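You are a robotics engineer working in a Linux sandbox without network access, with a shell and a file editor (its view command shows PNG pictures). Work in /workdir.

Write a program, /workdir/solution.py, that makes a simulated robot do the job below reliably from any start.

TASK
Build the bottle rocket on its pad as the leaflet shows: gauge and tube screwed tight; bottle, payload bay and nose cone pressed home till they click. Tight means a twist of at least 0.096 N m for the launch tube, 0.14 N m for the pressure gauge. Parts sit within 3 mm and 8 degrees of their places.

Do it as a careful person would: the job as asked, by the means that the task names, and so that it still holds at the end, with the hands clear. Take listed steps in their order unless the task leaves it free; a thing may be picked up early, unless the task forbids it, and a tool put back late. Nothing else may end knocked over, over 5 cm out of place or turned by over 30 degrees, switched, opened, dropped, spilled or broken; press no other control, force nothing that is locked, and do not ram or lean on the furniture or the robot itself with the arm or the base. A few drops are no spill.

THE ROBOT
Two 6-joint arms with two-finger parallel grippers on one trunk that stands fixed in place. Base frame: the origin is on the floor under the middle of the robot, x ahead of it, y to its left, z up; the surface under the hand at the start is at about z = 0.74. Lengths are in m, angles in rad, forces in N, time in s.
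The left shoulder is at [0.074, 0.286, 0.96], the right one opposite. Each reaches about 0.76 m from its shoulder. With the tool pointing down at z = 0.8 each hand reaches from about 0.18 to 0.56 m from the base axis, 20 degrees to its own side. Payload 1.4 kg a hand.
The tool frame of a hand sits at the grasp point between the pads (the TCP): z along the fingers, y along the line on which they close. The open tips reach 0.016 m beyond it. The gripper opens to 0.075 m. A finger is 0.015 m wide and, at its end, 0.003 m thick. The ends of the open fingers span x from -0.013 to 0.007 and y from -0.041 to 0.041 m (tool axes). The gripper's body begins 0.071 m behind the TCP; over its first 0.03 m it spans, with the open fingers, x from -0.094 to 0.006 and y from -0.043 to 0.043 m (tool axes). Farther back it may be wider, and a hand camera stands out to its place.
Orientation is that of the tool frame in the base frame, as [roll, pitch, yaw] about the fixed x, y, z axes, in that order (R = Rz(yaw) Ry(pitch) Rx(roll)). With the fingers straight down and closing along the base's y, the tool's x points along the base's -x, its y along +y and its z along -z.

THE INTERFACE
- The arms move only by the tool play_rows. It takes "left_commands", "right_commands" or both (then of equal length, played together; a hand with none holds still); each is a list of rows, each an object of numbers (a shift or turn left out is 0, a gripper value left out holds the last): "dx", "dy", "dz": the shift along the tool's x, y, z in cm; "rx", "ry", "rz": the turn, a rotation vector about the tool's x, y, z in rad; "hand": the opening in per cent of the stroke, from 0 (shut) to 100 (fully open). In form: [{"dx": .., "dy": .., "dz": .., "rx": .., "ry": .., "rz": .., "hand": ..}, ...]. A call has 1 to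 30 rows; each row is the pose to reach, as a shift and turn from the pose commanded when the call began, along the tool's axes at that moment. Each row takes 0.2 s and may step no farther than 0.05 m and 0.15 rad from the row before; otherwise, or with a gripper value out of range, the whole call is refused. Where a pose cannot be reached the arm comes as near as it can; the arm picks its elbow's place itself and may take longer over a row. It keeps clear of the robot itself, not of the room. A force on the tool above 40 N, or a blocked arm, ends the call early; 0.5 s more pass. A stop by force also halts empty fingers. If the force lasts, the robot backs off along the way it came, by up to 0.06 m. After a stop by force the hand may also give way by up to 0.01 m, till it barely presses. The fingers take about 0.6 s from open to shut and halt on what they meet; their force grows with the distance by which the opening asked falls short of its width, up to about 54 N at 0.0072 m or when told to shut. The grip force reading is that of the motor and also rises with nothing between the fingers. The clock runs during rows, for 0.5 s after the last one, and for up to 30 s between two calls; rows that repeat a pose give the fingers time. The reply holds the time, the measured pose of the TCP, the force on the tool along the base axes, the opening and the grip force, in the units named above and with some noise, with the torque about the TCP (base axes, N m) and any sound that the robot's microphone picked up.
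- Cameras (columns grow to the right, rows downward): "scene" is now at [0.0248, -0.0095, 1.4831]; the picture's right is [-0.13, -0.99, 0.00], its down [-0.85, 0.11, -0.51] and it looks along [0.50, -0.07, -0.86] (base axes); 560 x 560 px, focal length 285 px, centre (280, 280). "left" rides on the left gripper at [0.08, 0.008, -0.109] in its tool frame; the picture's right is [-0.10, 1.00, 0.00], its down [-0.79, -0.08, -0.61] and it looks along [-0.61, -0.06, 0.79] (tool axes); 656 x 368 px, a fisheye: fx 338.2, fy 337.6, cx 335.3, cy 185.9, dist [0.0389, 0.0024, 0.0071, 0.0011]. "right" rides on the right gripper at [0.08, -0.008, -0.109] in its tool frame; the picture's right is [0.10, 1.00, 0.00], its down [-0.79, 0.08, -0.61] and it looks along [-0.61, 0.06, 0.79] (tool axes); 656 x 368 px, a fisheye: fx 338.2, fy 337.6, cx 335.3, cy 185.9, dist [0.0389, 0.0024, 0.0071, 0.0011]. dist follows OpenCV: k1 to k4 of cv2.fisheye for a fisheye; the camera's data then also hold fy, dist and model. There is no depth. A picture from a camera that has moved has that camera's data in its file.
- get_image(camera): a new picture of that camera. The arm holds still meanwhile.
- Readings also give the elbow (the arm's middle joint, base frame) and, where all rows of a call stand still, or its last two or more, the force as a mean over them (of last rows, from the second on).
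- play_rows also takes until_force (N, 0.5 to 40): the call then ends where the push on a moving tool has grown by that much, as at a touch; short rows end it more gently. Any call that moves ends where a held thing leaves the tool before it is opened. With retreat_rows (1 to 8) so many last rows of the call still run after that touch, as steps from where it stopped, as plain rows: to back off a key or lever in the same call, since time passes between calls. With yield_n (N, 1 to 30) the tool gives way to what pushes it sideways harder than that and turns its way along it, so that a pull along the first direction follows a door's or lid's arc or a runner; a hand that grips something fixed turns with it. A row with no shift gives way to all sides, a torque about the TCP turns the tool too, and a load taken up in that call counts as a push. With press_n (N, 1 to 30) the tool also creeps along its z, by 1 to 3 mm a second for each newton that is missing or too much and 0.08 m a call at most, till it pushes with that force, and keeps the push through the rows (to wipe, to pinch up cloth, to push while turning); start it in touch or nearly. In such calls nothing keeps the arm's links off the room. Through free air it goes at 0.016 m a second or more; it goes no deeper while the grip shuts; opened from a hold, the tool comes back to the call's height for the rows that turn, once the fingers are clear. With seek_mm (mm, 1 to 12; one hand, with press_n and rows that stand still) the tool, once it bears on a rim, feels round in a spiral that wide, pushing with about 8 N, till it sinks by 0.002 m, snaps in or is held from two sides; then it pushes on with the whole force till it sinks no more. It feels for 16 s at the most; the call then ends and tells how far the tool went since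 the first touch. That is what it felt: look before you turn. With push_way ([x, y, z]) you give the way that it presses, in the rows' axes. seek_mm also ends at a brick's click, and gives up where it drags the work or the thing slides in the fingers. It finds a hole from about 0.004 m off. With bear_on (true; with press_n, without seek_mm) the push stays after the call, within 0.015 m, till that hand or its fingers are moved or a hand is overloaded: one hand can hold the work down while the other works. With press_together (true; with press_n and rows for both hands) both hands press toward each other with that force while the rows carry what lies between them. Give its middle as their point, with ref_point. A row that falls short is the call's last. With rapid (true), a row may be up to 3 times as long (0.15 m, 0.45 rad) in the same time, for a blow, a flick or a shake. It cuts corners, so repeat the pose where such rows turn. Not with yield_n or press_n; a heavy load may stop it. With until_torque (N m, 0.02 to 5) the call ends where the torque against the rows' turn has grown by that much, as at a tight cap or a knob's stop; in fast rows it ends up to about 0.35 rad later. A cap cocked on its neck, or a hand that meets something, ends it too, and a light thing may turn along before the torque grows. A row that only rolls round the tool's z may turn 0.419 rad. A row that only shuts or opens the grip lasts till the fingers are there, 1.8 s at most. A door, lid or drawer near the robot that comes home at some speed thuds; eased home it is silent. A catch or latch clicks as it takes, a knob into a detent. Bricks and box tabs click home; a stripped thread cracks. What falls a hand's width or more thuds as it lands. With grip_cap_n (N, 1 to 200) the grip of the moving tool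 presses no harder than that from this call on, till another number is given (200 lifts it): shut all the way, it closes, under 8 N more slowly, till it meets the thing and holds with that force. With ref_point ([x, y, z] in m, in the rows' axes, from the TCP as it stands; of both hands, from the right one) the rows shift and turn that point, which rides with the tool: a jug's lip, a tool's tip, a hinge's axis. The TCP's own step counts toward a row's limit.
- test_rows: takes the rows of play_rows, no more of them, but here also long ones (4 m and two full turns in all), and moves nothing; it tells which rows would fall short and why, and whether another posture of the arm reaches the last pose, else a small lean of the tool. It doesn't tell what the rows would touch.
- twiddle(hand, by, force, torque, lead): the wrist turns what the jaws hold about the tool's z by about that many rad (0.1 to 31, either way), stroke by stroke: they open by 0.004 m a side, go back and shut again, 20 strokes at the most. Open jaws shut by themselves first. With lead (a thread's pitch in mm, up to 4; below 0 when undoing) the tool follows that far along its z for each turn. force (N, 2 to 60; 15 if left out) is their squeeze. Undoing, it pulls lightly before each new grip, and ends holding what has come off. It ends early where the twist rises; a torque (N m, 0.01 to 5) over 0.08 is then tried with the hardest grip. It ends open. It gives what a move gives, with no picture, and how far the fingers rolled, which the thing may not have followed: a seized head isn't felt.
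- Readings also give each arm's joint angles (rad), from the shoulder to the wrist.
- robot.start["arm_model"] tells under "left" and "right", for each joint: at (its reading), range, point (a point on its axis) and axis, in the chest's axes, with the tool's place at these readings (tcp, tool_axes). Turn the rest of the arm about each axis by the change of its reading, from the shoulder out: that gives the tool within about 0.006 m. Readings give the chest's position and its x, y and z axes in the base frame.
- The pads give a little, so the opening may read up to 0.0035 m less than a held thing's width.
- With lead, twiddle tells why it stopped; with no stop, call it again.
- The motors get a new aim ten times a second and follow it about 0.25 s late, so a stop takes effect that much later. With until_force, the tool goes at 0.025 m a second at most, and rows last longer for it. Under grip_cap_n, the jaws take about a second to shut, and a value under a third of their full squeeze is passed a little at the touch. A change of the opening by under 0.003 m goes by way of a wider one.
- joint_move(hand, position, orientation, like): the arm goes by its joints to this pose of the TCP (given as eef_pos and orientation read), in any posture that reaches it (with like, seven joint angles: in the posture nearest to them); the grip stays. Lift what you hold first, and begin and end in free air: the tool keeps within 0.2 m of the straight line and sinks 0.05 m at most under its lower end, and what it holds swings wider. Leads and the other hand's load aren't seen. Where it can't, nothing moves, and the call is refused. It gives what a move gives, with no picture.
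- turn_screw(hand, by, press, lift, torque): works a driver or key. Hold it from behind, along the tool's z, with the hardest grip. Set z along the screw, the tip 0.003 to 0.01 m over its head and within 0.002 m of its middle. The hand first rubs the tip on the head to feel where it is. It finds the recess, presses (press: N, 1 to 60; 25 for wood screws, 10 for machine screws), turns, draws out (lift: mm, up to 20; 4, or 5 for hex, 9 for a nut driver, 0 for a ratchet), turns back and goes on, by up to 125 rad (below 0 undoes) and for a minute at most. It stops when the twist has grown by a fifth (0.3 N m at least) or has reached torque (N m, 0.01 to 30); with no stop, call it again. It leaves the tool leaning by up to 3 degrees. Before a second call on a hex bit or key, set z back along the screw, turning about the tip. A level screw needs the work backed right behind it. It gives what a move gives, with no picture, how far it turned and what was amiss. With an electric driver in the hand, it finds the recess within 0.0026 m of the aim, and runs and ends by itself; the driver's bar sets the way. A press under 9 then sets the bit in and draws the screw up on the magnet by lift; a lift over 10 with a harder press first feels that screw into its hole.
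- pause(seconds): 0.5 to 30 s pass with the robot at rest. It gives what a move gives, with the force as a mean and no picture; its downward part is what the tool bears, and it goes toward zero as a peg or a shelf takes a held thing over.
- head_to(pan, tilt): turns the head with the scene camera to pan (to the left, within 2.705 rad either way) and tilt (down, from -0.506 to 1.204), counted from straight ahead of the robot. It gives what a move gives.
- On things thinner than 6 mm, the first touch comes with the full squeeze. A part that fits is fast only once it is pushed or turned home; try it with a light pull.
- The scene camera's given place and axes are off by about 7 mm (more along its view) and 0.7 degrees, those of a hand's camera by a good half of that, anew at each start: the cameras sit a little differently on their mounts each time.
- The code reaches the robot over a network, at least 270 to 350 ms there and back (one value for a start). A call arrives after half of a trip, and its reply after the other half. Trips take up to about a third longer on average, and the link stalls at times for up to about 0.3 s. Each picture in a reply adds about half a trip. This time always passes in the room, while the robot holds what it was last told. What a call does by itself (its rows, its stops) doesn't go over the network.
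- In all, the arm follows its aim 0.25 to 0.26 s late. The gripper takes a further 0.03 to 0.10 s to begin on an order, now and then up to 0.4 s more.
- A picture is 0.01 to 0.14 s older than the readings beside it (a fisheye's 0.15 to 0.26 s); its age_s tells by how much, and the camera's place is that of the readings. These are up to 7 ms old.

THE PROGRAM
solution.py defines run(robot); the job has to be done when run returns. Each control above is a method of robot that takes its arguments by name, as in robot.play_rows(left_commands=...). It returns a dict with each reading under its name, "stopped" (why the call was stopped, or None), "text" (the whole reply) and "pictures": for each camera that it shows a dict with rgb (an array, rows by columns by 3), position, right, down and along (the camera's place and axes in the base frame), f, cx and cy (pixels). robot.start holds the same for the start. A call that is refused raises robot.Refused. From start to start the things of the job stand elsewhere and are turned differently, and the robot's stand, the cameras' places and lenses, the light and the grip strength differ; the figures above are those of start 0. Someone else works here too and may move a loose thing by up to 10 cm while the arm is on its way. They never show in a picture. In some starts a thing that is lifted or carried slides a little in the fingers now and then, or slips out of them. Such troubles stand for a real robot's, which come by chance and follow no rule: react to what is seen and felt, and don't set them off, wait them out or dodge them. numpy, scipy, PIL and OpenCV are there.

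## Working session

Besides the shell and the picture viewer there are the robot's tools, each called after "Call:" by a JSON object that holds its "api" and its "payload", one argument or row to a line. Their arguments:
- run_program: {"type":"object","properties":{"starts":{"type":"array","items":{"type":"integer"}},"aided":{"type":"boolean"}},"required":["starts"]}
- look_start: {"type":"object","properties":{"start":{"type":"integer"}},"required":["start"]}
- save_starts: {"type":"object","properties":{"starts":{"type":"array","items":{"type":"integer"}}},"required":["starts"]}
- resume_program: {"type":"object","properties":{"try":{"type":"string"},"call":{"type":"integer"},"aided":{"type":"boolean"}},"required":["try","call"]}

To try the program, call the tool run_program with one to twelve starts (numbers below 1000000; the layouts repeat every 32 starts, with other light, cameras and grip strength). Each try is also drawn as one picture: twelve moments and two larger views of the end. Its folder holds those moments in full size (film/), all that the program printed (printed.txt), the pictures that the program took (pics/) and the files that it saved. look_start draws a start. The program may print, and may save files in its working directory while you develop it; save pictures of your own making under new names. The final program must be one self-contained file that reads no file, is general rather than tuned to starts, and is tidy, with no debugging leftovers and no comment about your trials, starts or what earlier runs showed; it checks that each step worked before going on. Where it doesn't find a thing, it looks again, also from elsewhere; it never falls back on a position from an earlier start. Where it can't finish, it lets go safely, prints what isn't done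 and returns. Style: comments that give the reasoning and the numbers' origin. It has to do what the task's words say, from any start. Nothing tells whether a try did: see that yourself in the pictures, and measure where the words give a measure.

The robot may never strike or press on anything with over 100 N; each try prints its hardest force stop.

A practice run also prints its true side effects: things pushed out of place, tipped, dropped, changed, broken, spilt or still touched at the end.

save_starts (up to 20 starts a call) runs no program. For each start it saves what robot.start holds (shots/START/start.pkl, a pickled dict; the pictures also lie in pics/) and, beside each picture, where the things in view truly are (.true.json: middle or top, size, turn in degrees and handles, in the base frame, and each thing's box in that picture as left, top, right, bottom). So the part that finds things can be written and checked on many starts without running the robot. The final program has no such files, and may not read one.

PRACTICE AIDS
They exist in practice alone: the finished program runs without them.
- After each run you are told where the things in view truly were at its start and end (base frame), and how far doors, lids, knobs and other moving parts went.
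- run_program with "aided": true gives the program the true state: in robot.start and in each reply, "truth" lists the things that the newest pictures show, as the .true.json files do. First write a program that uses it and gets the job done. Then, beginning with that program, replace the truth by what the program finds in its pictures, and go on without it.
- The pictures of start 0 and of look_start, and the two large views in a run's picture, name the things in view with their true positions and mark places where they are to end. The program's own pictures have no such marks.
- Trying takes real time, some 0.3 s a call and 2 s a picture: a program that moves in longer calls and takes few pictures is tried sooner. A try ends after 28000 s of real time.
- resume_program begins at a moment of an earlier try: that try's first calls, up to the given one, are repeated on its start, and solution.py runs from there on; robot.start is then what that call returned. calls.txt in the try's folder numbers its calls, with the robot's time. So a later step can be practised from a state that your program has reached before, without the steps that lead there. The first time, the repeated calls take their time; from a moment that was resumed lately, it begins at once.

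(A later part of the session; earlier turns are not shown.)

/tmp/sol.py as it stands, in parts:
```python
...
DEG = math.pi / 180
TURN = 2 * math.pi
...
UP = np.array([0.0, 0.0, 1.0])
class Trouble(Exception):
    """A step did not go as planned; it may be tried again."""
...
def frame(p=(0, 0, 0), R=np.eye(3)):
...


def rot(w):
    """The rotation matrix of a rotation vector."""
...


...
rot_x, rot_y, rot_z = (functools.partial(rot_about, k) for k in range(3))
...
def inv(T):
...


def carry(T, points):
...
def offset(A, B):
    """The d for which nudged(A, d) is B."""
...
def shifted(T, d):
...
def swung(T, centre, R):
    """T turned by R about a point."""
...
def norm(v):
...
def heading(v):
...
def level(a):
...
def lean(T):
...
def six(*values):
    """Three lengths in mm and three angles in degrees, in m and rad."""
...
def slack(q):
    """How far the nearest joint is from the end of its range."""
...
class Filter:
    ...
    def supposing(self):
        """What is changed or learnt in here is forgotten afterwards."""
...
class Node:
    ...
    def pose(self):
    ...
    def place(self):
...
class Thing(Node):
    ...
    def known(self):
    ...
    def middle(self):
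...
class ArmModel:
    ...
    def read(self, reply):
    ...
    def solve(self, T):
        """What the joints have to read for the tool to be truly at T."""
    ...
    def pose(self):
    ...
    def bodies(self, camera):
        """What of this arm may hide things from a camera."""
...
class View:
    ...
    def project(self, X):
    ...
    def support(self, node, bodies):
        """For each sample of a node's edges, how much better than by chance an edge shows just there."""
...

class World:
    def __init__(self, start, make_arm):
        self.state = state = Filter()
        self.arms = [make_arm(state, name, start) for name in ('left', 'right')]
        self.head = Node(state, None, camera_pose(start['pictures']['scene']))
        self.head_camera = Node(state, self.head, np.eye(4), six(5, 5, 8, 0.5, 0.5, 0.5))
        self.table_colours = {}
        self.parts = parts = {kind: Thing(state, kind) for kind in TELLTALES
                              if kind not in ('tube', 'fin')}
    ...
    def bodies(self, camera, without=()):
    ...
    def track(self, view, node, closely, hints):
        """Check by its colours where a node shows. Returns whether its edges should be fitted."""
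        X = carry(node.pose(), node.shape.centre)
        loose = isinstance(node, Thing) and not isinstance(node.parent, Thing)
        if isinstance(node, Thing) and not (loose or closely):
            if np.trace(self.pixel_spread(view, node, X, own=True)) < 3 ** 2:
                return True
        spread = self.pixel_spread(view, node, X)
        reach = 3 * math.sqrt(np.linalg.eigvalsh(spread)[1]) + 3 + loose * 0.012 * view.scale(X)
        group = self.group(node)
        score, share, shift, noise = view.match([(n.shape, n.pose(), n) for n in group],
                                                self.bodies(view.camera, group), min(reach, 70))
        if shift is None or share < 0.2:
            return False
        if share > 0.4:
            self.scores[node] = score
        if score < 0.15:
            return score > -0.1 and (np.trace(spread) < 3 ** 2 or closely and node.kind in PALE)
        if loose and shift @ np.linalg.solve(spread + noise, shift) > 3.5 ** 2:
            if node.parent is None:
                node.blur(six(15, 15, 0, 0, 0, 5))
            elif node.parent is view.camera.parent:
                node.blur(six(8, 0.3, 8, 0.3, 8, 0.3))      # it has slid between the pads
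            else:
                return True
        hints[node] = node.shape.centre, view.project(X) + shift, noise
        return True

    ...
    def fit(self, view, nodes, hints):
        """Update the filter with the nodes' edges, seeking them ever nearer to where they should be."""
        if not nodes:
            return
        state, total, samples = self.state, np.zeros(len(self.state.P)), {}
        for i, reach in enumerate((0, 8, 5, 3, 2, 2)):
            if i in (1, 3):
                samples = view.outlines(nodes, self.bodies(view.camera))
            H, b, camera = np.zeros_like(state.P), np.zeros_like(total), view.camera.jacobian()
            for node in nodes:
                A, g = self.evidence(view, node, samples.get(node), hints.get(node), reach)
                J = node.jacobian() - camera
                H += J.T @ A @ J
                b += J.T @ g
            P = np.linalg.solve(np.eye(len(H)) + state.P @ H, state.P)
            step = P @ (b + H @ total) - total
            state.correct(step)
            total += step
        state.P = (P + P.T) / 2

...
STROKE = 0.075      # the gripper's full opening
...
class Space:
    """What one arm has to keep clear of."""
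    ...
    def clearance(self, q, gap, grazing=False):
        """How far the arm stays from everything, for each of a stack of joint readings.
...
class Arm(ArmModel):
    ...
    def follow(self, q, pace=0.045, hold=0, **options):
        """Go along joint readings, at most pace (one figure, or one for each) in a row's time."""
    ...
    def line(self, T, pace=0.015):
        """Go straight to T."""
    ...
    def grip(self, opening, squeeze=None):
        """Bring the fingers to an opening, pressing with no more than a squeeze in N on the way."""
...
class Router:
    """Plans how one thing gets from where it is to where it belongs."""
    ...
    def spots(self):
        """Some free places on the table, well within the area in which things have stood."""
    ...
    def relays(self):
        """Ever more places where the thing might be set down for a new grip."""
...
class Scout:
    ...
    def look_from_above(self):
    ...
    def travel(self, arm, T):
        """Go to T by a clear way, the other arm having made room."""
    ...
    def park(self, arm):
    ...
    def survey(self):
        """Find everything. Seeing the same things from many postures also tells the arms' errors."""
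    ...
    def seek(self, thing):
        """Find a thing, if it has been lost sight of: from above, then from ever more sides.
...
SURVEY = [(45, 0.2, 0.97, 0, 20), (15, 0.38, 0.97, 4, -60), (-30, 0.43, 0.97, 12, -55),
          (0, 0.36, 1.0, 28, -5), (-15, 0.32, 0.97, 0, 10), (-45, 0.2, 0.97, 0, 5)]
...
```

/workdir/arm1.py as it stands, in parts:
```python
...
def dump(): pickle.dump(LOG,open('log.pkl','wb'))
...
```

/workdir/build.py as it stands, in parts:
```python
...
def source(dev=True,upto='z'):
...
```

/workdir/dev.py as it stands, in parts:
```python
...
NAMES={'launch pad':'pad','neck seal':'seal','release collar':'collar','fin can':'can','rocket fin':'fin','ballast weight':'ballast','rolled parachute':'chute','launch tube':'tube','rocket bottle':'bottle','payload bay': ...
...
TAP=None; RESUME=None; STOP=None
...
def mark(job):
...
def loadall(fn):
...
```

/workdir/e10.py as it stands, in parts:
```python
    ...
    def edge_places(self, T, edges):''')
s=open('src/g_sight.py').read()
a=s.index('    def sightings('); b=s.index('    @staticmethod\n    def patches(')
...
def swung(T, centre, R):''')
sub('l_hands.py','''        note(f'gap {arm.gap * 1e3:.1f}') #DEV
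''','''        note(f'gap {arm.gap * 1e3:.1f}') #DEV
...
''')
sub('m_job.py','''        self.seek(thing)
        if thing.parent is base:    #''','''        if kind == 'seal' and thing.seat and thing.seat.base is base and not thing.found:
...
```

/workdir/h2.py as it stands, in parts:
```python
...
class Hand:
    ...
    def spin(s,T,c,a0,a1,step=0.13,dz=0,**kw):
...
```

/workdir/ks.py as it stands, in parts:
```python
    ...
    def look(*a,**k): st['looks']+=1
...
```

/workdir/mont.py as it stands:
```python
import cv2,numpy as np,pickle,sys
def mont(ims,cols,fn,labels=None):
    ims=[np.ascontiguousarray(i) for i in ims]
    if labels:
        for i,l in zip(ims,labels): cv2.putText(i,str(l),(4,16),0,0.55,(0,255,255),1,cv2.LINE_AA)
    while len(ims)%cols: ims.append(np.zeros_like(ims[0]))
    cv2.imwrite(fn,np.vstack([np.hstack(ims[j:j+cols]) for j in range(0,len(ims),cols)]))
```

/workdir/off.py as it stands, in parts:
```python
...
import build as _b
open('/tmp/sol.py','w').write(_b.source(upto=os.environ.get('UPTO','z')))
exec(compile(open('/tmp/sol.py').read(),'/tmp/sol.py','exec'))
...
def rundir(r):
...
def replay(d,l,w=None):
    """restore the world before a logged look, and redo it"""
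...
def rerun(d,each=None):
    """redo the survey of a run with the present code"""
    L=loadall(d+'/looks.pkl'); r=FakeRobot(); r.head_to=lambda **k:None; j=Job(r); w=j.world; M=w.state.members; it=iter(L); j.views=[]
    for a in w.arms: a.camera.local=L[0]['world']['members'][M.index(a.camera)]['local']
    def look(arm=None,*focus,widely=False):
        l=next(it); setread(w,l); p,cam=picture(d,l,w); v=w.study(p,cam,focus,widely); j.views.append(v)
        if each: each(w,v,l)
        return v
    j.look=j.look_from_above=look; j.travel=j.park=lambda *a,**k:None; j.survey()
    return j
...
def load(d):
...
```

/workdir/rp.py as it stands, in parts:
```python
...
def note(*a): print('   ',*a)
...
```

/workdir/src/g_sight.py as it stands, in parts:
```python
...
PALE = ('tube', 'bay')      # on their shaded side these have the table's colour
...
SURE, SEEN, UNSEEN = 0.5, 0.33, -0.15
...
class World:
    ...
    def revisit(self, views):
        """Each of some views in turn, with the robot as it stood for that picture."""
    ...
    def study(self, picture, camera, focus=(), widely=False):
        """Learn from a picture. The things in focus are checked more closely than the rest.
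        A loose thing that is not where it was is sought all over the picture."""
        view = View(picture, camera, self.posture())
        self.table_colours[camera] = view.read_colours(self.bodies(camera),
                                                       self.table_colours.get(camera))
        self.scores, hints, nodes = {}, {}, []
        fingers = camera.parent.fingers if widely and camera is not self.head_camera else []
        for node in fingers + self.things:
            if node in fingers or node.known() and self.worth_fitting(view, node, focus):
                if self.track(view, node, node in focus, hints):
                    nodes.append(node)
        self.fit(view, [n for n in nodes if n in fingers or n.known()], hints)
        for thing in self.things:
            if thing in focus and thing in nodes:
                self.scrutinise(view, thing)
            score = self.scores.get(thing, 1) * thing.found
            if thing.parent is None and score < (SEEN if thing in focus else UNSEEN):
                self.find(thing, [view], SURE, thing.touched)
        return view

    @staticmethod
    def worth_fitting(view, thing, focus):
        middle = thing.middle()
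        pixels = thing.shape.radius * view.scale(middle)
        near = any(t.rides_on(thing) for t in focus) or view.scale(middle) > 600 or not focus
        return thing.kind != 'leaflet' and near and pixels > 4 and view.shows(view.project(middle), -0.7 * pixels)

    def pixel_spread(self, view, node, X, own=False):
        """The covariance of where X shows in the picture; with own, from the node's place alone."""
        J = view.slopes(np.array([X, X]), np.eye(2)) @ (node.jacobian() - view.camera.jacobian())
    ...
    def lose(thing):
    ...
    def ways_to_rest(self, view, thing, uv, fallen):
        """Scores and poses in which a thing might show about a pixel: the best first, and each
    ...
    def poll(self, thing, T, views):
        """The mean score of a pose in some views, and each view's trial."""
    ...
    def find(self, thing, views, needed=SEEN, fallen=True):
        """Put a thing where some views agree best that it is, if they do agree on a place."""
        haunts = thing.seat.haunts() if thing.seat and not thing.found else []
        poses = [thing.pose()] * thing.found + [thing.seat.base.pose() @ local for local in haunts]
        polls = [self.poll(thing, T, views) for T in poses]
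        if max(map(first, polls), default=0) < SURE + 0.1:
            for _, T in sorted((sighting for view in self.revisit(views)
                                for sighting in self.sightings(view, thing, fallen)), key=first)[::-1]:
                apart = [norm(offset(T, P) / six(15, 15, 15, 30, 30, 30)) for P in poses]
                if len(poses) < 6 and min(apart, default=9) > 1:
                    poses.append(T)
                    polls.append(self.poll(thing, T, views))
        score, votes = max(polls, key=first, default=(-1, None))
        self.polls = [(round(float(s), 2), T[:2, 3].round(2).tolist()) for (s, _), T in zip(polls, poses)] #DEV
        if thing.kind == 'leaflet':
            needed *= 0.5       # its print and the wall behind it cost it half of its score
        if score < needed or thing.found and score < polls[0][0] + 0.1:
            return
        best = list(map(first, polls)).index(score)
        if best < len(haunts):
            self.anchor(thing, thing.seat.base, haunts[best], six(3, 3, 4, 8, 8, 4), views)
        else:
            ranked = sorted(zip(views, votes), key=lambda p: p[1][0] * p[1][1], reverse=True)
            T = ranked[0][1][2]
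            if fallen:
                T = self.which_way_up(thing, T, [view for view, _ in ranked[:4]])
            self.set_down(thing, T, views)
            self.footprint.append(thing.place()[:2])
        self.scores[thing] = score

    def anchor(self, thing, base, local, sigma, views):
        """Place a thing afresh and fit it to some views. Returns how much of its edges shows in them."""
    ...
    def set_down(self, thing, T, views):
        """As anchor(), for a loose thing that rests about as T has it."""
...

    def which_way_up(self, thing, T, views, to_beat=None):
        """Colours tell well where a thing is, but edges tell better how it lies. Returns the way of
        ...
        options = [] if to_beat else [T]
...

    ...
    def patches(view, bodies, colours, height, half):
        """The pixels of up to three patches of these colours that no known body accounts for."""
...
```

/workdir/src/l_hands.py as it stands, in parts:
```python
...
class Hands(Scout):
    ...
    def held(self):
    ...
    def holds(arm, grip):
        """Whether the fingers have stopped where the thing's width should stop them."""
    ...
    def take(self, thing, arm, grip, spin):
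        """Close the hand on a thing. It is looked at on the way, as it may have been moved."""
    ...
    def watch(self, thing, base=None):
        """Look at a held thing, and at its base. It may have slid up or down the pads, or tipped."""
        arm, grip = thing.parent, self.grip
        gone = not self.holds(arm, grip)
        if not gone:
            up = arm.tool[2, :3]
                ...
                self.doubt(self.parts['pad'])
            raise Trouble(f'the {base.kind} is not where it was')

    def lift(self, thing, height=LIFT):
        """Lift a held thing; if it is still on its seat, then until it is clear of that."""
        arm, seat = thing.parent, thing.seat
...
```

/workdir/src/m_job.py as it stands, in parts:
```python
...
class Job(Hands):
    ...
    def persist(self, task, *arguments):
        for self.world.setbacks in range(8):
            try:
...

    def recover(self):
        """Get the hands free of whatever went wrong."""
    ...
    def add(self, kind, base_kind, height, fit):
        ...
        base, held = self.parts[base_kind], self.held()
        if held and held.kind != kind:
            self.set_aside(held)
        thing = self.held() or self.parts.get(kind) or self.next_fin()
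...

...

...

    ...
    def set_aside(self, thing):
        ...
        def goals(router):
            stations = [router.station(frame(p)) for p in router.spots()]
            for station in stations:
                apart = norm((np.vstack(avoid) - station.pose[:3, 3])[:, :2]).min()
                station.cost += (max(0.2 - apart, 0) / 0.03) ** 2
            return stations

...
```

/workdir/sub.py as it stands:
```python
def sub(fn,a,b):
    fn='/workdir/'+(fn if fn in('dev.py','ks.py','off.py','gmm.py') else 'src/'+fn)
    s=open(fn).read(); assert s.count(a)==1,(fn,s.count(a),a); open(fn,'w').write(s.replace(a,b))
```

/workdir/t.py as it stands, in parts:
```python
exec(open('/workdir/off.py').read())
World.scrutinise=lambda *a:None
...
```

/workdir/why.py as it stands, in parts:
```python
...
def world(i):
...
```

View /workdir/v/a.png

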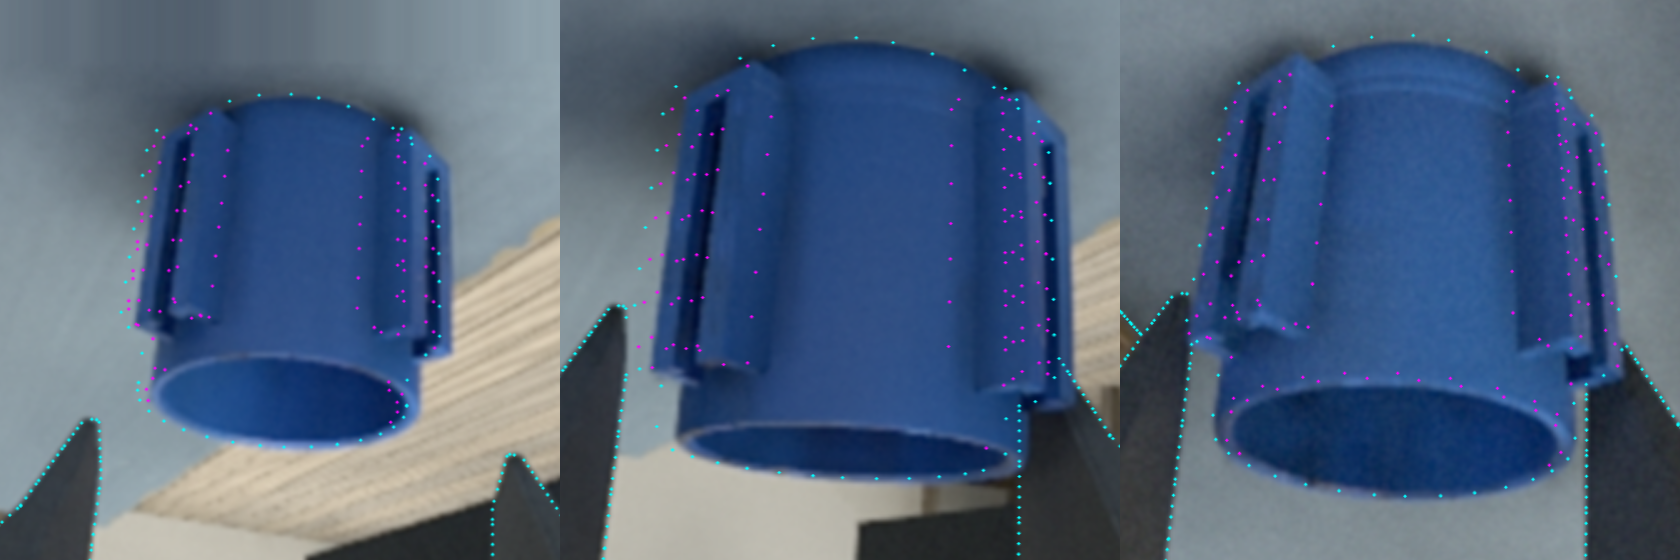

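```bash
cd /workdir; export OMP_NUM_THREADS=1 OPENBLAS_NUM_THREADS=1; cat > cap.py <<'EOF'
# support of focus things under variants of the fit
exec(open('/workdir/off.py').read())
from multiprocessing import Pool
World.scrutinise=lambda *a:None; World.find=lambda *a,**k:None
src=open('/tmp/sol.py').read()
import textwrap
def variant(*subs):
    a=src.index('class World:'); b=src.index('# ----',a); s=src[a:b]
    for x,y in subs: assert x in s,x; s=s.replace(x,y)
    g=dict(globals()); exec(s,g); return g['World']
VAR=dict(base=[],
 wide=[("enumerate((0, 8, 5, 3, 2, 2))","enumerate((0, 14, 8, 5, 3, 2, 2))"),("if i in (1, 3)","if i in (1, 4)")],
 fine=[("min(reach, 70))","min(reach, 70), 48 if closely else 26)")],
 loose=[("P = np.linalg.solve(np.eye(len(H)) + state.P @ H, state.P)","P = np.linalg.solve(np.eye(len(H)) + state.P @ H * (9 if i<2 else 1), state.P) * (9 if i<2 else 1)")],
 )
VAR['fineloose']=VAR['fine']+VAR['loose']
W={k:variant(*v) for k,v in VAR.items()}
def one(r):
    d=rundir(r); out=[]; seen={}
    for l in loadall(d+'/looks.pkl'):
        if not l['focus']: continue
        k=l['world']['members'][l['focus'][0]]['kind']; seen[k]=seen.get(k,0)+1
        if seen[k]>12 and seen[k]%5: continue
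        row={}
        for name,C in W.items():
            for m in('study','track','fit'): setattr(World,m,getattr(C,m))
            w,v=replay(d,pickle.loads(pickle.dumps(l)))
            row[name]=[v.support(w.state.members[f],w.bodies(v.camera)) for f in l['focus'] if w.state.members[f].known()]
        for i,s in enumerate(row['base']):
            t=w.state.members[l['focus'][i]]
            if len(s)>25: out.append((r,l['n'],t.kind,'hand' if t.parent in w.arms else 'seat' if t.parent else 'loose',{k:v[i].mean() for k,v in row.items()}))
    return out
with Pool(2) as P: R=sum(P.map(one,sys.argv[1:],1),[])
pickle.dump(R,open('cap.pkl','wb'))
for k in W: print(k,np.percentile([r[4][k] for r in R],[1,3,10,50]).round(3))
for r in R:
    v=np.array(list(r[4].values()))
    if np.ptp(v)>.05: print(*r[:4],v)
EOF
time python3 cap.py 030_start8 030_start3 030_start4 030_start2
```

```text
base [0.02 0.07 0.21 0.34]
wide [0.02 0.08 0.21 0.34]
fine [0.03 0.07 0.21 0.34]
loose [0.02 0.09 0.21 0.34]
fineloose [0.02 0.09 0.21 0.34]
030_start8 196 tube seat [0.29 0.38 0.37 0.38 0.38]
030_start8 219 tube seat [0.39 0.39 0.39 0.3  0.39]
030_start8 821 ballast seat [0.14 0.18 0.13 0.1  0.12]
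030_start3 83 gauge seat [0.21 0.3  0.22 0.3  0.3 ]
030_start3 181 tube hand [0.38 0.38 0.38 0.31 0.37]
030_start3 887 bottle seat [0.24 0.27 0.24 0.3  0.3 ]
030_start3 902 bay seat [0.28 0.28 0.28 0.23 0.28]
030_start4 340 collar seat [0.21 0.32 0.24 0.32 0.32]
030_start4 584 fin seat [ 0.01 -0.01  0.    0.13  0.15]
030_start2 32 gauge loose [0.34 0.38 0.34 0.4  0.4 ]
real	5m14.303s
user	8m52.311s
sys	0m1.669s
```

```bash
cd /workdir; export OMP_NUM_THREADS=1 OPENBLAS_NUM_THREADS=1; cat > e11.py <<'EOF'
s=open('src/g_sight.py').read()
a=s.index('    def which_way_up('); b=s.index('    @staticmethod\n    def patches(')
s=s[:a]+'''    def which_way_up(self, thing, T, views, support=None):
        """Colours tell well where a thing is, but edges tell better how it lies. Returns the way of
        resting about T whose edges show best; or None, if T's support is not clearly outdone."""

        def lead(P):
            return 1 if P[2, 2] < 0.9 else 1.1 if thing.touched else 2

        options, merits = [T], []
        for view in self.revisit(views[:1]):
            uv = view.project(carry(T, thing.shape.centre))
            options += [P for _, P in self.ways_to_rest(view, thing, uv, True)]
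        for P in options:
            with self.state.supposing():
                merits.append(lead(P) * self.set_down(thing, P, views))
        self.merits = [(round(lean(P) / DEG), round(heading(P[:3, 2]) / DEG), round(float(self.poll(thing, P, views)[0]), 2), round(float(m))) for P, m in zip(options, merits)] #DEV
        if support is None or max(merits) > 1.2 * lead(T) * max(support, 5):
            return options[np.argmax(merits)]
        return None

    def scrutinise(self, view, thing):
        """Settle by its edges what the colours leave in doubt about a thing that is seen from close by."""
        support = view.support(thing, self.bodies(view.camera))
        if thing.parent is None and (thing.touched or support.mean() < 0.2):
            T = self.which_way_up(thing, thing.pose(), [view], support.sum())
            if T is not None:
                self.set_down(thing, T, [view])
                self.scores[thing] = self.poll(thing, thing.pose(), [view])[0]
                support = view.support(thing, self.bodies(view.camera))
        if thing.kind in PALE and len(support) > 20:
            self.scores[thing] = max(self.scores.get(thing, -1), 2.5 * (support.mean() - 0.03))

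'''+s[b:]
open('src/g_sight.py','w').write(s)
EOF
python3 e11.py; python3 rp.py 030_start8:339,345 030_start12:329,335 030_start3:409,415 030_start4:712 030_start12:1121,1138 | cut -c1-260; grep -n "^\[11[2-4][0-9]\]" runs/030_start12/log.txt | cut -c1-170 | head -20
```

```text
030_start8:339 1.6s | can sc 0.87 sup 0.26 e[-7.  3.  0.] tilt 0/0 yaw 66/-24.0 [(0, 0, 0.86, 82), (90, 115, 0.84, 9), (90, -70, 0.81, 11), (0, 0, 0.87, 81), (180, -20, 0.87, 33), (90, -165, 0.8, 5), (180, -95, 0.82, 17), (0, 0, 0.83, 37), (0, 0, 0.76, 33), (1
030_start8:345 1.5s | can sc 0.85 sup 0.23 e[-7.  3.  1.] tilt 0/0 yaw 66/-24.0 [(0, 0, 0.84, 72), (180, -25, 0.85, 31), (0, 0, 0.84, 38), (0, 0, 0.82, 31), (90, -165, 0.78, 10), (0, 0, 0.85, 72), (180, -85, 0.84, 14), (90, 15, 0.77, 14), (90, 105, 0.76, 7), (
030_start12:329 1.4s | can sc 0.90 sup 0.32 e[11.  1.  0.] tilt 0/0 yaw 91/1.0 [(0, 0, 0.89, 107), (180, -90, 0.9, 42), (0, 0, 0.9, 105), (0, 0, 0.85, 109), (180, -10, 0.85, 41), (90, -150, 0.8, 7), (90, -45, 0.85, 4), (180, -65, 0.79, 20), (90, 45, 0.85, 13),
030_start12:335 0.1s | can sc 0.98 sup 0.25 e[11. -0.  0.] tilt 0/0 yaw 1/1.0 
030_start3:409 0.1s | can sc 0.96 sup 0.24 e[-4.  0.  0.] tilt 0/0 yaw 17/106.0 
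030_start3:415 1.3s | can sc 0.90 sup 0.27 e[-3.  2.  1.] tilt 0/0 yaw 16/106.0 [(0, 0, 0.88, 97), (180, -75, 0.9, 44), (0, 0, 0.9, 98), (90, -35, 0.83, 15), (90, 145, 0.83, 12), (180, -35, 0.8, 17), (0, 0, 0.79, 37), (90, 65, 0.87, 14)]
030_start4:712 0.7s | bay sc 0.51 sup 0.23 e[-2.  1.  0.] tilt 0/0 yaw -5/-82.0 [(0, 0, -0.05, -34), (90, 85, 0.35, 18), (180, -95, 0.41, 28), (90, -75, 0.39, 9), (0, 0, 0.41, 165), (90, 125, 0.39, 23)]
030_start12:1121 0.9s | bay sc 0.55 sup 0.25 e[ 9. -2.  0.] tilt 0/0 yaw -1/101.0 [(0, 0, 0.08, 201), (180, -85, 0.09, 13), (0, 0, 0.1, 148), (90, -25, 0.01, 0), (90, 155, -0.0, 8), (90, 5, -0.02, 3)]
030_start12:1138 0.7s | bay sc 0.72 sup 0.28 e[ 6. -6.  0.] tilt 0/0 yaw -4/116.0 [(88, 102, 0.51, 2), (0, 0, 0.72, 245), (90, 155, 0.67, 11), (90, -25, 0.67, 5), (90, -175, 0.64, 9), (180, -95, 0.65, 23)]
844:[1121] look r | bay 0.07 e[ 8.1 -3.   0.4] t0/0
845:[1121] TROUBLE the bay is not where it was
846:[1121] === bay
847:[1121] === seek bay
848:[1127]   find bay [(0.71, [0.36, -0.37]), (0.69, [0.35, -0.36]), (0.65, [0.38, -0.34]), (0.35, [0.74, -0.63])] None
849:[1127] leg 3.2 right tilt 50 goal
850:[1129] look r | bay 0.67 e[ 9.8  7.  13.3] t88/0
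851:[1138] look r | bay 0.57 e[ 9.8  6.9 13.2] t88/0
852:[1144] gap 58.8
853:[1146] look r | bay 0.36 e[13.2 -1.2 13.3] t88/6
854:[1146] leg 2.5 right tilt 47 goal
855:[1148] look r | bay -0.24 e[  0.3 -14.6   3.1] t0/87 | bottle nan e[ 7.8 -2.2  0.1] t0/0
```

```bash
cd /workdir; cat runs/030*/log.txt runs/029*/log.txt | grep -E "look [lr] \| [a-z]+ .*\| " | awk '{print $5,$6}' | grep -v nan | sort -k1,1 -k2,2n | awk '{a[$1]=a[$1]" "$2; n[$1]++} END{for(k in a) print k,n[k],substr(a[k],1,70)}'
```

```text
gauge 70  0.22 0.28 0.31 0.38 0.41 0.43 0.48 0.50 0.52 0.54 0.55 0.55 0.55 0.56
can 294  0.58 0.58 0.59 0.59 0.59 0.60 0.61 0.61 0.62 0.62 0.62 0.62 0.63 0.64
socket 66  0.29 0.30 0.32 0.33 0.34 0.34 0.35 0.36 0.37 0.37 0.37 0.37 0.38 0.38
chute 15  0.64 0.65 0.66 0.67 0.70 0.70 0.74 0.75 0.76 0.76 0.77 0.77 0.78 0.79
nose 15  0.93 0.94 0.96 0.96 0.96 0.96 0.96 0.97 0.98 0.98 0.98 0.98 0.98 0.99
bay 45  -0.24 -0.20 -0.17 -0.15 -0.15 -0.13 -0.12 0.09 0.10 0.10 0.13 0.14 0.
seal 142  -0.51 -0.49 -0.49 -0.46 -0.44 -0.43 -0.40 -0.40 -0.40 -0.36 -0.36 -0.
bottle 113  -0.43 -0.43 -0.30 -0.26 -0.24 -0.23 -0.18 -0.15 -0.13 -0.08 -0.06 -0.
collar 29  0.75 0.76 0.83 0.84 0.85 0.85 0.87 0.87 0.88 0.88 0.89 0.89 0.90 0.92
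```

```bash
cd /workdir; grep -E "look [lr] \| (bottle|tube|fin) (-|0\.0|0\.1)" runs/030*/log.txt runs/029*/log.txt | cut -c6-140 | awk 'NR%2' | head -40
```

```text
030_start12/log.txt:[830] look r | fin -0.91 e[35.9 63.7 -0. ] t0/1
030_start12/log.txt:[833] look r | fin -0.91 e[35.9 63.7 -0. ] t0/1
030_start12/log.txt:[836] look r | fin -0.76 e[35.8 63.7 -0. ] t0/1
030_start3/log.txt:[227] look r | tube 0.09 e[-0.3  2.2 -0.4] t0/0
030_start3/log.txt:[249] look r | tube 0.11 e[-0.2  2.2 -2.2] t0/0
030_start3/log.txt:[265] look r | tube 0.07 e[-0.2  2.2 -2.4] t0/0
030_start3/log.txt:[280] look r | tube 0.09 e[-0.1  2.2 -0.4] t0/0
030_start8/log.txt:[179] look l | tube 0.02 e[-3.8 -0.2 -2.2] t0/0
029_start3/log.txt:[187] look r | tube 0.13 e[-0.   1.  -2.9] t0/0
029_start3/log.txt:[201] look r | tube 0.08 e[-0.   1.  -2.4] t0/0
029_start3/log.txt:[215] look r | tube 0.09 e[-0.   2.  -0.4] t0/0
029_start3/log.txt:[988] look r | bottle 0.13 e[15.  -7.4 -1.1] t1/25 | tube 0.60 e[-0.   1.6 -0.3] t0/0
029_start3/log.txt:[1005] look r | bottle 0.06 e[ 23.3 -13.3   5.8] t6/31 | tube 0.37 e[-0.   0.6 -0.3] t0/0
029_start3/log.txt:[1015] look r | bottle 0.10 e[ 24.7 -13.6   8.3] t0/27 | tube 0.33 e[-0.   0.6 -0.3] t0/0
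029_start3/log.txt:[1030] look r | bottle 0.12 e[ 22.8 -14.2   8. ] t0/27 | tube 0.33 e[-0.   0.6 -0.3] t0/0
029_start3/log.txt:[1041] look r | bottle 0.11 e[ 23.2 -13.9   7.4] t0/27 | tube 0.33 e[-0.   0.6 -0.3] t0/0
029_start3/log.txt:[1057] look r | bottle 0.09 e[ 22.7 -12.6   7.8] t1/26
029_start3/log.txt:[1068] look r | bottle 0.19 e[ 15.7 -19.3   7.6] t1/25 | tube 0.42 e[-0.   0.6 -0.3] t0/0
029_start3/log.txt:[1083] look r | bottle 0.19 e[ 16.2 -20.1   7.2] t1/28 | tube 0.40 e[-0.   0.6 -0.3] t0/0
029_start3/log.txt:[1098] look r | bottle 0.15 e[ 17.9 -22.    6.6] t1/28 | tube 0.39 e[-0.   0.6 -0.3] t0/0
029_start3/log.txt:[1113] look r | bottle -0.02 e[ 18.9 -24.5   5. ] t0/32 | tube 0.41 e[-0.   0.6 -0.3] t0/0
029_start3/log.txt:[1130] look r | bottle 0.09 e[ 19.5 -24.1   6.8] t1/31 | tube 0.40 e[-0.   0.6 -0.3] t0/0
029_start3/log.txt:[1149] look r | bottle -0.13 e[ 22.5 -28.9  11.1] t6/36 | tube 0.39 e[-0.   0.6 -0.3] t0/0
029_start3/log.txt:[1167] look r | bottle -0.15 e[ 25.  -32.3  11.4] t1/35 | tube 0.38 e[-0.   0.6 -0.3] t0/0
029_start3/log.txt:[1185] look l | bottle 0.18 e[ 26.5 -33.5  10.9] t0/39 | tube nan e[-0.   0.6 -0.3] t0/0
029_start3/log.txt:[1189] look l | bottle 0.19 e[ 26.2 -35.   10.3] t0/39 | tube nan e[-0.   0.6 -0.3] t0/0
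029_start3/log.txt:[1199] look l | bottle -0.05 e[ 28.9 -35.2   7.7] t0/43 | tube nan e[-0.   0.6 -0.3] t0/0
029_start3/log.txt:[1203] look l | bottle -0.06 e[ 28.1 -35.7   7.7] t1/43 | tube nan e[-0.   0.6 -0.3] t0/0
029_start3/log.txt:[1220] look l | bottle -0.43 e[ 31.2 -40.4   2.6] t0/51 | tube nan e[-0.   0.6 -0.3] t0/0
029_start8/log.txt:[194] look l | tube 0.07 e[-3.9 -0.3 -2.2] t0/0
```

```bash
cd /workdir; export OMP_NUM_THREADS=1 OPENBLAS_NUM_THREADS=1; python3 - <<'EOF'
import pickle,numpy as np
R=pickle.load(open('cap.pkl','rb'))
for key in sorted({(r[3],r[2]) for r in R}):
    v=np.sort([r[4]['base'] for r in R if (r[3],r[2])==key]); print(*key,len(v),v[:5].round(2),np.median(v).round(2))
print([(r[0][4:],r[1],r[2]) for r in R if r[3]=='hand' and r[4]['base']<.13])
EOF
python3 rp.py 029_start3:975,976,987,988,1004,1005,1014,1015 2>&1 | cut -c1-200
```

```text
hand ballast 18 [0.03 0.04 0.04 0.06 0.06] 0.19
hand bay 17 [0.16 0.19 0.21 0.21 0.22] 0.24
hand bottle 22 [0.22 0.23 0.28 0.29 0.29] 0.35
hand can 18 [0.14 0.15 0.17 0.18 0.22] 0.26
hand chute 18 [0.25 0.26 0.26 0.27 0.27] 0.3
hand collar 18 [0.34 0.35 0.36 0.36 0.36] 0.39
hand fin 46 [0.29 0.3  0.3  0.32 0.34] 0.38
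hand gauge 32 [0.24 0.25 0.27 0.27 0.29] 0.33
hand nose 18 [0.25 0.25 0.25 0.29 0.33] 0.38
hand seal 32 [-0.06 -0.01  0.03  0.03  0.1 ] 0.26
hand tube 28 [0.2  0.22 0.27 0.3  0.32] 0.41
loose ballast 6 [0.22 0.23 0.25 0.26 0.29] 0.26
loose bay 11 [-0.04  0.02  0.02  0.04  0.05] 0.07
loose bottle 6 [0.28 0.33 0.35 0.4  0.46] 0.38
loose can 6 [0.05 0.07 0.15 0.24 0.25] 0.2
loose chute 6 [0.19 0.32 0.33 0.39 0.42] 0.36
loose collar 6 [0.32 0.35 0.37 0.38 0.38] 0.38
loose gauge 8 [0.17 0.25 0.27 0.28 0.34] 0.31
loose nose 6 [0.32 0.33 0.37 0.4  0.46] 0.38
loose seal 12 [0.17 0.26 0.28 0.3  0.34] 0.35
seat ballast 21 [0.14 0.17 0.18 0.18 0.19] 0.22
seat bay 34 [0.14 0.14 0.16 0.2  0.21] 0.28
seat bottle 18 [0.08 0.24 0.3  0.31 0.33] 0.36
seat can 60 [0.1  0.13 0.17 0.18 0.19] 0.3
seat chute 6 [0.35 0.37 0.42 0.43 0.43] 0.42
seat collar 19 [0.21 0.34 0.36 0.37 0.38] 0.41
seat fin 21 [0.01 0.04 0.34 0.35 0.35] 0.45
seat gauge 14 [0.21 0.26 0.28 0.29 0.31] 0.32
seat nose 6 [0.43 0.46 0.51 0.51 0.53] 0.51
seat seal 3 [0.01 0.48 0.51] 0.48
seat socket 24 [0.25 0.26 0.26 0.27 0.27] 0.37
seat stud 14 [0.21 0.24 0.27 0.27 0.27] 0.28
seat tube 62 [0.19 0.23 0.23 0.24 0.24] 0.44
[('start8', 251, 'seal'), ('start8', 806, 'ballast'), ('start3', 341, 'seal'), ('start3', 342, 'seal'), ('start3', 345, 'seal'), ('start3', 349, 'seal'), ('start3', 354, 'seal'), ('start4', 803, 'ballast'), ('start4', 807, 'ballast'), ('start4', 808, 'ballast'), ('start4', 811, 'ballast'), ('start4', 812, 'ballast'), ('start2', 257, 'seal')]
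Traceback (most recent call last):
  File "/workdir/rp.py", line 8, in <module>
    l=L[n]; w=newworld()
      ~^^^
KeyError: 975
```

```bash
cd /workdir; export OMP_NUM_THREADS=1 OPENBLAS_NUM_THREADS=1; cat > e12.py <<'EOF'
from sub import sub
sub('g_sight.py','''                support = view.support(thing, self.bodies(view.camera))
        if thing.kind in PALE and len(support) > 20:
            self.scores[thing] = max(self.scores.get(thing, -1), 2.5 * (support.mean() - 0.03))
''','''        elif thing.parent in self.arms and len(support) > 30 and support.mean() < 0.12:
            # It may have tipped between the pads by more than the fit can follow.
            options = [swung(thing.local, np.zeros(3), rot_y(a * DEG)) for a in (0, -12, 12, -24, 24, -38, 38)]
            merits, sigma = [], six(4, 0.4, 4, 0.7, 5, 0.7)
            for local in options:
                with self.state.supposing():
                    merits.append(self.anchor(thing, thing.parent, local, sigma, [view]))
            note('  tipped?', thing.kind, len(support), round(support.sum()), np.round(merits)) #DEV
            if max(merits) > 0.18 * len(support):
                self.anchor(thing, thing.parent, options[np.argmax(merits)], sigma, [view])
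                self.scores[thing] = self.poll(thing, thing.pose(), [view])[0]
        if thing.kind in PALE:
            support = view.support(thing, self.bodies(view.camera))
            if len(support) > 20:
                self.scores[thing] = max(self.scores.get(thing, -1), 2.5 * (support.mean() - 0.03))
''')
sub('g_sight.py','''            if thing in focus and thing in nodes:
''','''            if thing in focus and (thing in nodes or thing in self.scores):
''')
EOF
python3 e12.py; python3 rp.py 029_start3:988,1005,1015,1030,1057,1068,1113,1149,1167,1185,1220 030_start8:251,806 030_start3:341,342,345,349 030_start4:803,807,808,811 030_start12:1146,1148 2>&1 | cut -c1-130
```

```text
      tipped? bottle 143 -3 [ 0.  0. 15.  0. 56.  0.  9.]
029_start3:988 0.6s | bottle sc 0.77 sup 0.39 e[1. 2. 1.] tilt 25/25 yaw -33/-53.0 | tube sc 0.58 sup 0.26 e[-0.  2. -0.] tilt 0/0
      tipped? bottle 131 -1 [ 0.  0.  0.  0. -1.  0. 12.]
029_start3:1005 0.4s | bottle sc 0.05 sup -0.01 e[ 23. -13.   6.] tilt 6/31 yaw -33/-51.0 | tube sc 0.35 sup 0.34 e[-0.  1. -0.] t
      tipped? bottle 128 -4 [ 0.  0.  0.  0.  2.  0. 13.]
029_start3:1015 0.4s | bottle sc 0.08 sup -0.03 e[ 25. -14.   8.] tilt 0/27 yaw -33/-49.0 | tube sc 0.31 sup 0.27 e[-0.  1. -0.] t
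      tipped? bottle 129 -4 [ 0.  0.  1.  0. 12.  0. 11.]
029_start3:1030 0.5s | bottle sc 0.11 sup -0.03 e[ 23. -14.   8.] tilt 0/27 yaw -33/-49.0 | tube sc 0.30 sup 0.26 e[-0.  1. -0.] t
      tipped? bottle 128 -1 [ 0.  0.  3.  0. 27.  0.  9.]
029_start3:1057 0.5s | bottle sc 0.67 sup 0.19 e[2. 1. 2.] tilt 25/26 yaw -33/-49.0 
      tipped? bottle 127 6 [ 0.  0.  0.  0. 43.  0.  7.]
029_start3:1068 0.5s | bottle sc 0.66 sup 0.28 e[1. 0. 1.] tilt 25/25 yaw -53/-69.0 | tube sc 0.61 sup 0.27 e[-0.  1. -0.] tilt 0/
      tipped? bottle 125 0 [ 0.  0.  0.  0. -3.  0. 23.]
029_start3:1113 0.5s | bottle sc 0.64 sup 0.15 e[ 1. -1.  3.] tilt 36/32 yaw -53/-67.0 | tube sc 0.53 sup 0.24 e[-0.  1. -0.] tilt
      tipped? bottle 119 -3 [ 0.  0.  0.  0.  0.  0. -0.]
029_start3:1149 0.4s | bottle sc -0.15 sup -0.02 e[ 22. -29.  11.] tilt 6/36 yaw -53/-67.0 | tube sc 0.38 sup 0.18 e[-0.  1. -0.] 
      tipped? bottle 120 -2 [0 0 0 0 0 0 0]
029_start3:1167 0.3s | bottle sc -0.17 sup -0.01 e[ 25. -32.  11.] tilt 1/35 yaw -53/-66.0 | tube sc 0.36 sup 0.19 e[-0.  1. -0.] 
      tipped? bottle 104 -1 [ 7.  3. 19.  0. 34.  0. 40.]
029_start3:1185 0.4s | bottle sc 0.77 sup 0.35 e[ 13. -16.   8.] tilt 29/39 yaw -53/-67.0 | tube sc nan sup 0.00 e[-0.  1. -0.] ti
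      tipped? bottle 104 2 [0 0 0 0 0 0 0]
029_start3:1220 0.2s | bottle sc -0.43 sup 0.02 e[ 31. -40.   3.] tilt 0/51 yaw -53/-70.0 | tube sc nan sup 0.00 e[-0.  1. -0.] ti
      tipped? seal 180 -1 [0 0 0 0 0 0 0]
030_start8:251 0.3s | seal sc -0.22 sup -0.01 e[-25. -37. 123.] tilt 0/180 yaw 37/97.0 | tube sc 0.74 sup 0.32 e[-4.  0.  0.] tilt
      tipped? ballast 90 10 [13.  9. 11.  8.  3. -0. -1.]
030_start8:806 0.7s | ballast sc 0.39 sup 0.12 e[-3.  1.  1.] tilt 0/0 yaw 37/-153.0 | bay sc 0.57 sup 0.26 e[-4. -0.  1.] tilt 0/
      tipped? seal 58 7 [11.  5. 27.  3.  0.  2.  0.]
030_start3:341 0.5s | seal sc 0.64 sup 0.44 e[1. 1. 1.] tilt 19/19 yaw 38/-127.0 
      tipped? seal 162 4 [14.  0. 56.  0. 57.  0.  0.]
030_start3:342 0.4s | seal sc 0.60 sup 0.62 e[-2. -1.  1.] tilt 22/19 yaw 38/-127.0 
      tipped? seal 168 5 [20.  0. 48.  0. 55.  0.  0.]
030_start3:345 0.4s | seal sc 0.66 sup 0.62 e[-4. -0.  1.] tilt 22/19 yaw 27/-137.0 | tube sc 0.94 sup 0.41 e[ 0.  2. -0.] tilt 0/
030_start3:349 0.2s | seal sc 0.42 sup 0.12 e[-0.  3.  2.] tilt 0/18 yaw 27/-137.0 | tube sc 1.17 sup 0.50 e[ 0.  2. -0.] tilt 0/0
      tipped? ballast 314 10 [84. 35. 36. 25. 11. 12. 16.]
030_start4:803 0.6s | ballast sc 0.53 sup 0.26 e[-6. -0.  2.] tilt 2/2 yaw -34/44.0 | bay sc 0.62 sup 0.29 e[-5.  0.  0.] tilt 0/0
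      tipped? ballast 310 11 [71. 28. 22. 18. 11. 11. 15.]
030_start4:807 0.7s | ballast sc 0.39 sup 0.22 e[-6. -0.  1.] tilt 1/0 yaw -34/44.0 | bay sc 0.68 sup 0.31 e[-5.  0.  0.] tilt 0/0
      tipped? ballast 90 5 [24. 14. 24.  6.  4. -1. -3.]
030_start4:808 0.7s | ballast sc 0.62 sup 0.21 e[-6.  0.  2.] tilt 4/0 yaw -34/44.0 | bay sc 0.45 sup 0.22 e[-5.  0.  1.] tilt 0/0
      tipped? ballast 316 11 [61. 21. 19. 14. 11.  8. 12.]
030_start4:811 0.7s | ballast sc 0.39 sup 0.19 e[-4. -0.  0.] tilt 1/0 yaw -34/44.0 | bay sc 0.65 sup 0.30 e[-5.  0.  1.] tilt 0/0
      tipped? bay 227 5 [ 6.  9.  0. 13.  4.  7.  7.]
030_start12:1146 0.4s | bay sc 0.36 sup 0.02 e[13. -1. 13.] tilt 88/6 yaw -176/114.0 
      tipped? bay 227 4 [ 5. -6. -0.  3. -1. -1. -4.]
030_start12:1148 0.4s | bay sc -0.03 sup 0.02 e[  0. -15.   3.] tilt 0/87 yaw 57/121.0 | bottle sc nan sup 0.32 e[ 8. -2.  0.] til
```

```bash
cd /workdir; export OMP_NUM_THREADS=1 OPENBLAS_NUM_THREADS=1; cat > e13.py <<'EOF'
from sub import sub
sub('g_sight.py','''                T = self.which_way_up(thing, T, [view for view, _ in ranked[:4]])
''','''                T = self.which_way_up(thing, T, [view for view, _ in ranked[:4]], None if score > SURE else 0)
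                if T is None:
                    return
''')
sub('l_hands.py','''        arm, grip = thing.parent, self.grip
        gone = not self.holds(arm, grip)
''','''        arm, grip, before = thing.parent, self.grip, thing.local
        gone = not self.holds(arm, grip)
''')
sub('l_hands.py','''            raise Trouble(f'the {base.kind} is not where it was')
''','''            raise Trouble(f'the {base.kind} is not where it was')
        if base and (self.world.scores.get(thing, 1) < 0.1 or norm(offset(before, thing.local)[3:]) > 10 * DEG):
            raise Trouble(f'the {thing.kind} does not sit in the hand as it did')
''')
sub('m_job.py',"for self.world.setbacks in range(8):","for self.world.setbacks in range(10):")
sub('m_job.py','''        if held and held.kind != kind:
''','''        if held and (held.kind != kind or self.world.setbacks % 3 == 2):    # a new grip may do better
''')
sub('m_job.py','''            stations = [router.station(frame(p)) for p in router.spots()]
            for station in stations:
                apart = norm((np.vstack(avoid) - station.pose[:3, 3])[:, :2]).min()
                station.cost += (max(0.2 - apart, 0) / 0.03) ** 2
''','''            stations = [station for more in router.relays() for station in more if not station.giver]
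            for station in stations:
                apart = norm((np.vstack(avoid) - station.pose[:3, 3])[:, :2]).min()
                station.cost += 0 if station.base else (max(0.2 - apart, 0) / 0.03) ** 2
''')
EOF
python3 e13.py; cat > mess.py <<'EOF'

def STOP(job):
    job.survey(); w=job.world; rng=np.random.default_rng(int(abs(job.parts['pad'].place()[0]*200)))
    things=[job.parts[k] for k in ('gauge','tube','collar','can','bottle','bay','ballast','chute','nose')]+[min(w.fins,key=lambda f:f.place()[0])]
    def drop(thing):
        job.seek(thing)
        if thing.parent not in job.arms:
            r=Router(w,thing); s=r.source(); c=s.cost+[g.cost for g in r.grips]; i,j=np.unravel_index(c.argmin(),c.shape)
            if c.min()>20: return
            job.take(thing,job.arms[i],r.grips[j],s.spin[i,j]); job.lift(thing)
        arm=thing.parent; spots=Router(w,thing).spots()[:6]; space=Space(w,arm,loaded=True,other_arm=False)
        tilt=rng.choice([20,50,80,110])*DEG
        for k in range(3000):
            R=rot(level(rng.random()*TURN)*tilt*(1-k/4000))@rot_z(rng.random()*TURN)
            P=frame(spots[rng.integers(len(spots))]+rng.uniform(.07,.12)*UP,R)@frame(-thing.shape.centre); T=P@inv(thing.local); q=arm.solve(np.array([T,shifted(T,.05*UP)]))
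            if slack(q).min()>.15 and space.clearance(q,STROKE).min()>.02: break
        else: raise Trouble('no pose')
        job.travel(arm,T); note(f'=== drop {thing.kind} {lean(P)/DEG:.0f}'); w.lose(thing); arm.grip(STROKE); arm.line(shifted(T,.05*UP))
        with contextlib.suppress(Trouble): job.seek(thing)
        c=[t for t in TAP.truth or [] if NAMES.get(t['name'])==thing.kind]
        if thing.known() and c:
            t=min(c,key=lambda t:norm(thing.middle()-t['centre'])); note(f"=== got {lean(thing.pose())/DEG:.0f}/{t['tilt']} e{norm(thing.middle()-t['centre'])*1e3:.0f}",w.merits)
    for thing in things:
        for _ in range(3):
            try: drop(thing); break
            except Trouble as e:
                note('TROUBLE',e)
                with contextlib.suppress(Trouble): job.recover()
    job.look_from_above()
    for arm,post in itertools.product(job.arms,SURVEY):
        with contextlib.suppress(Trouble): job.travel(arm,job.post(arm,*post)); job.look(arm)
    for arm in job.arms: job.park(arm)
    mark(job)
EOF
sed -i "s/if s.startswith(('===','turn can','askew')): BRIEF.append(f\"{TAP.n} {s.replace('=== ','')}\")/if s.startswith(('===','turn can','askew')): BRIEF.append(f\"{TAP.n} {s.replace('=== ','').split(' [')[0]}\")/" dev.py; grep -n "startswith" dev.py | cut -c1-150; python3 ks.py 1 9 11 14 4 12 | cut -c1-700; python3 build.py mess.py
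```

```text
29:                extra=[l for l in r['text'].split('\n') if not l.startswith(('clock','left_','right_','chest','head','truth','left joints','right j
39:    if s.startswith('aligned') and BRIEF: BRIEF[-1]+='+'
40:    if s.startswith(('===','turn can','askew')): BRIEF.append(f"{TAP.n} {s.replace('=== ','').split(' [')[0]}")
41:    if s.startswith('TROUBLE'): BRIEF.append(f'{TAP.n} !{s[8:75]}')
1 ok {'calls': 454, 'rows': 2476, 'looks': 164, 'gauge': 7, 'tube': 5} 20s | tc 90
9 ok {'calls': 612, 'rows': 2828, 'looks': 197, 'gauge': 28, 'tube': 7} 10s | tc -90; tc -90; tc -90
11 ok {'calls': 469, 'rows': 2525, 'looks': 165, 'gauge': 9, 'tube': 6} 13s | tc -130; tc -90
14 ok {'calls': 475, 'rows': 2508, 'looks': 169, 'gauge': 7, 'tube': 7} 16s | tc 110; leg 8.9 right tilt 15 [39.  8. 74.]; leg 6.4 right tilt 15 [39.  8. 74.]
2782 linesmultiprocessing.pool.RemoteTraceback: 
"""
Traceback (most recent call last):
  File "/workdir/ks.py", line 8, in one
    LOG.clear(); j=Job(FakeRobot()); w=j.world; restore(w,pickle.load(open(f'/workdir/worlds/{i}.pkl','rb'))); st=dict(calls=0,rows=0,looks=0,turn={})
                                                                      ~~~~^^^^^^^^^^^^^^^^^^^^^^^^^^^^^^^^^
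FileNotFoundError: [Errno 2] No such file or directory: '/workdir/worlds/4.pkl'
"""

The above exception was the direct cause of the following exception:

Traceback (most recent call last):
  File "/workdir/ks.py", line 35, in <module>
    for s in P.imap(one,ids): print(s[:2200],flush=True)
             ~~~~~~^^^^^^^^^
FileNotFoundError: [Errno 2] No such file or directory: '/workdir/worlds/4.pkl'
```

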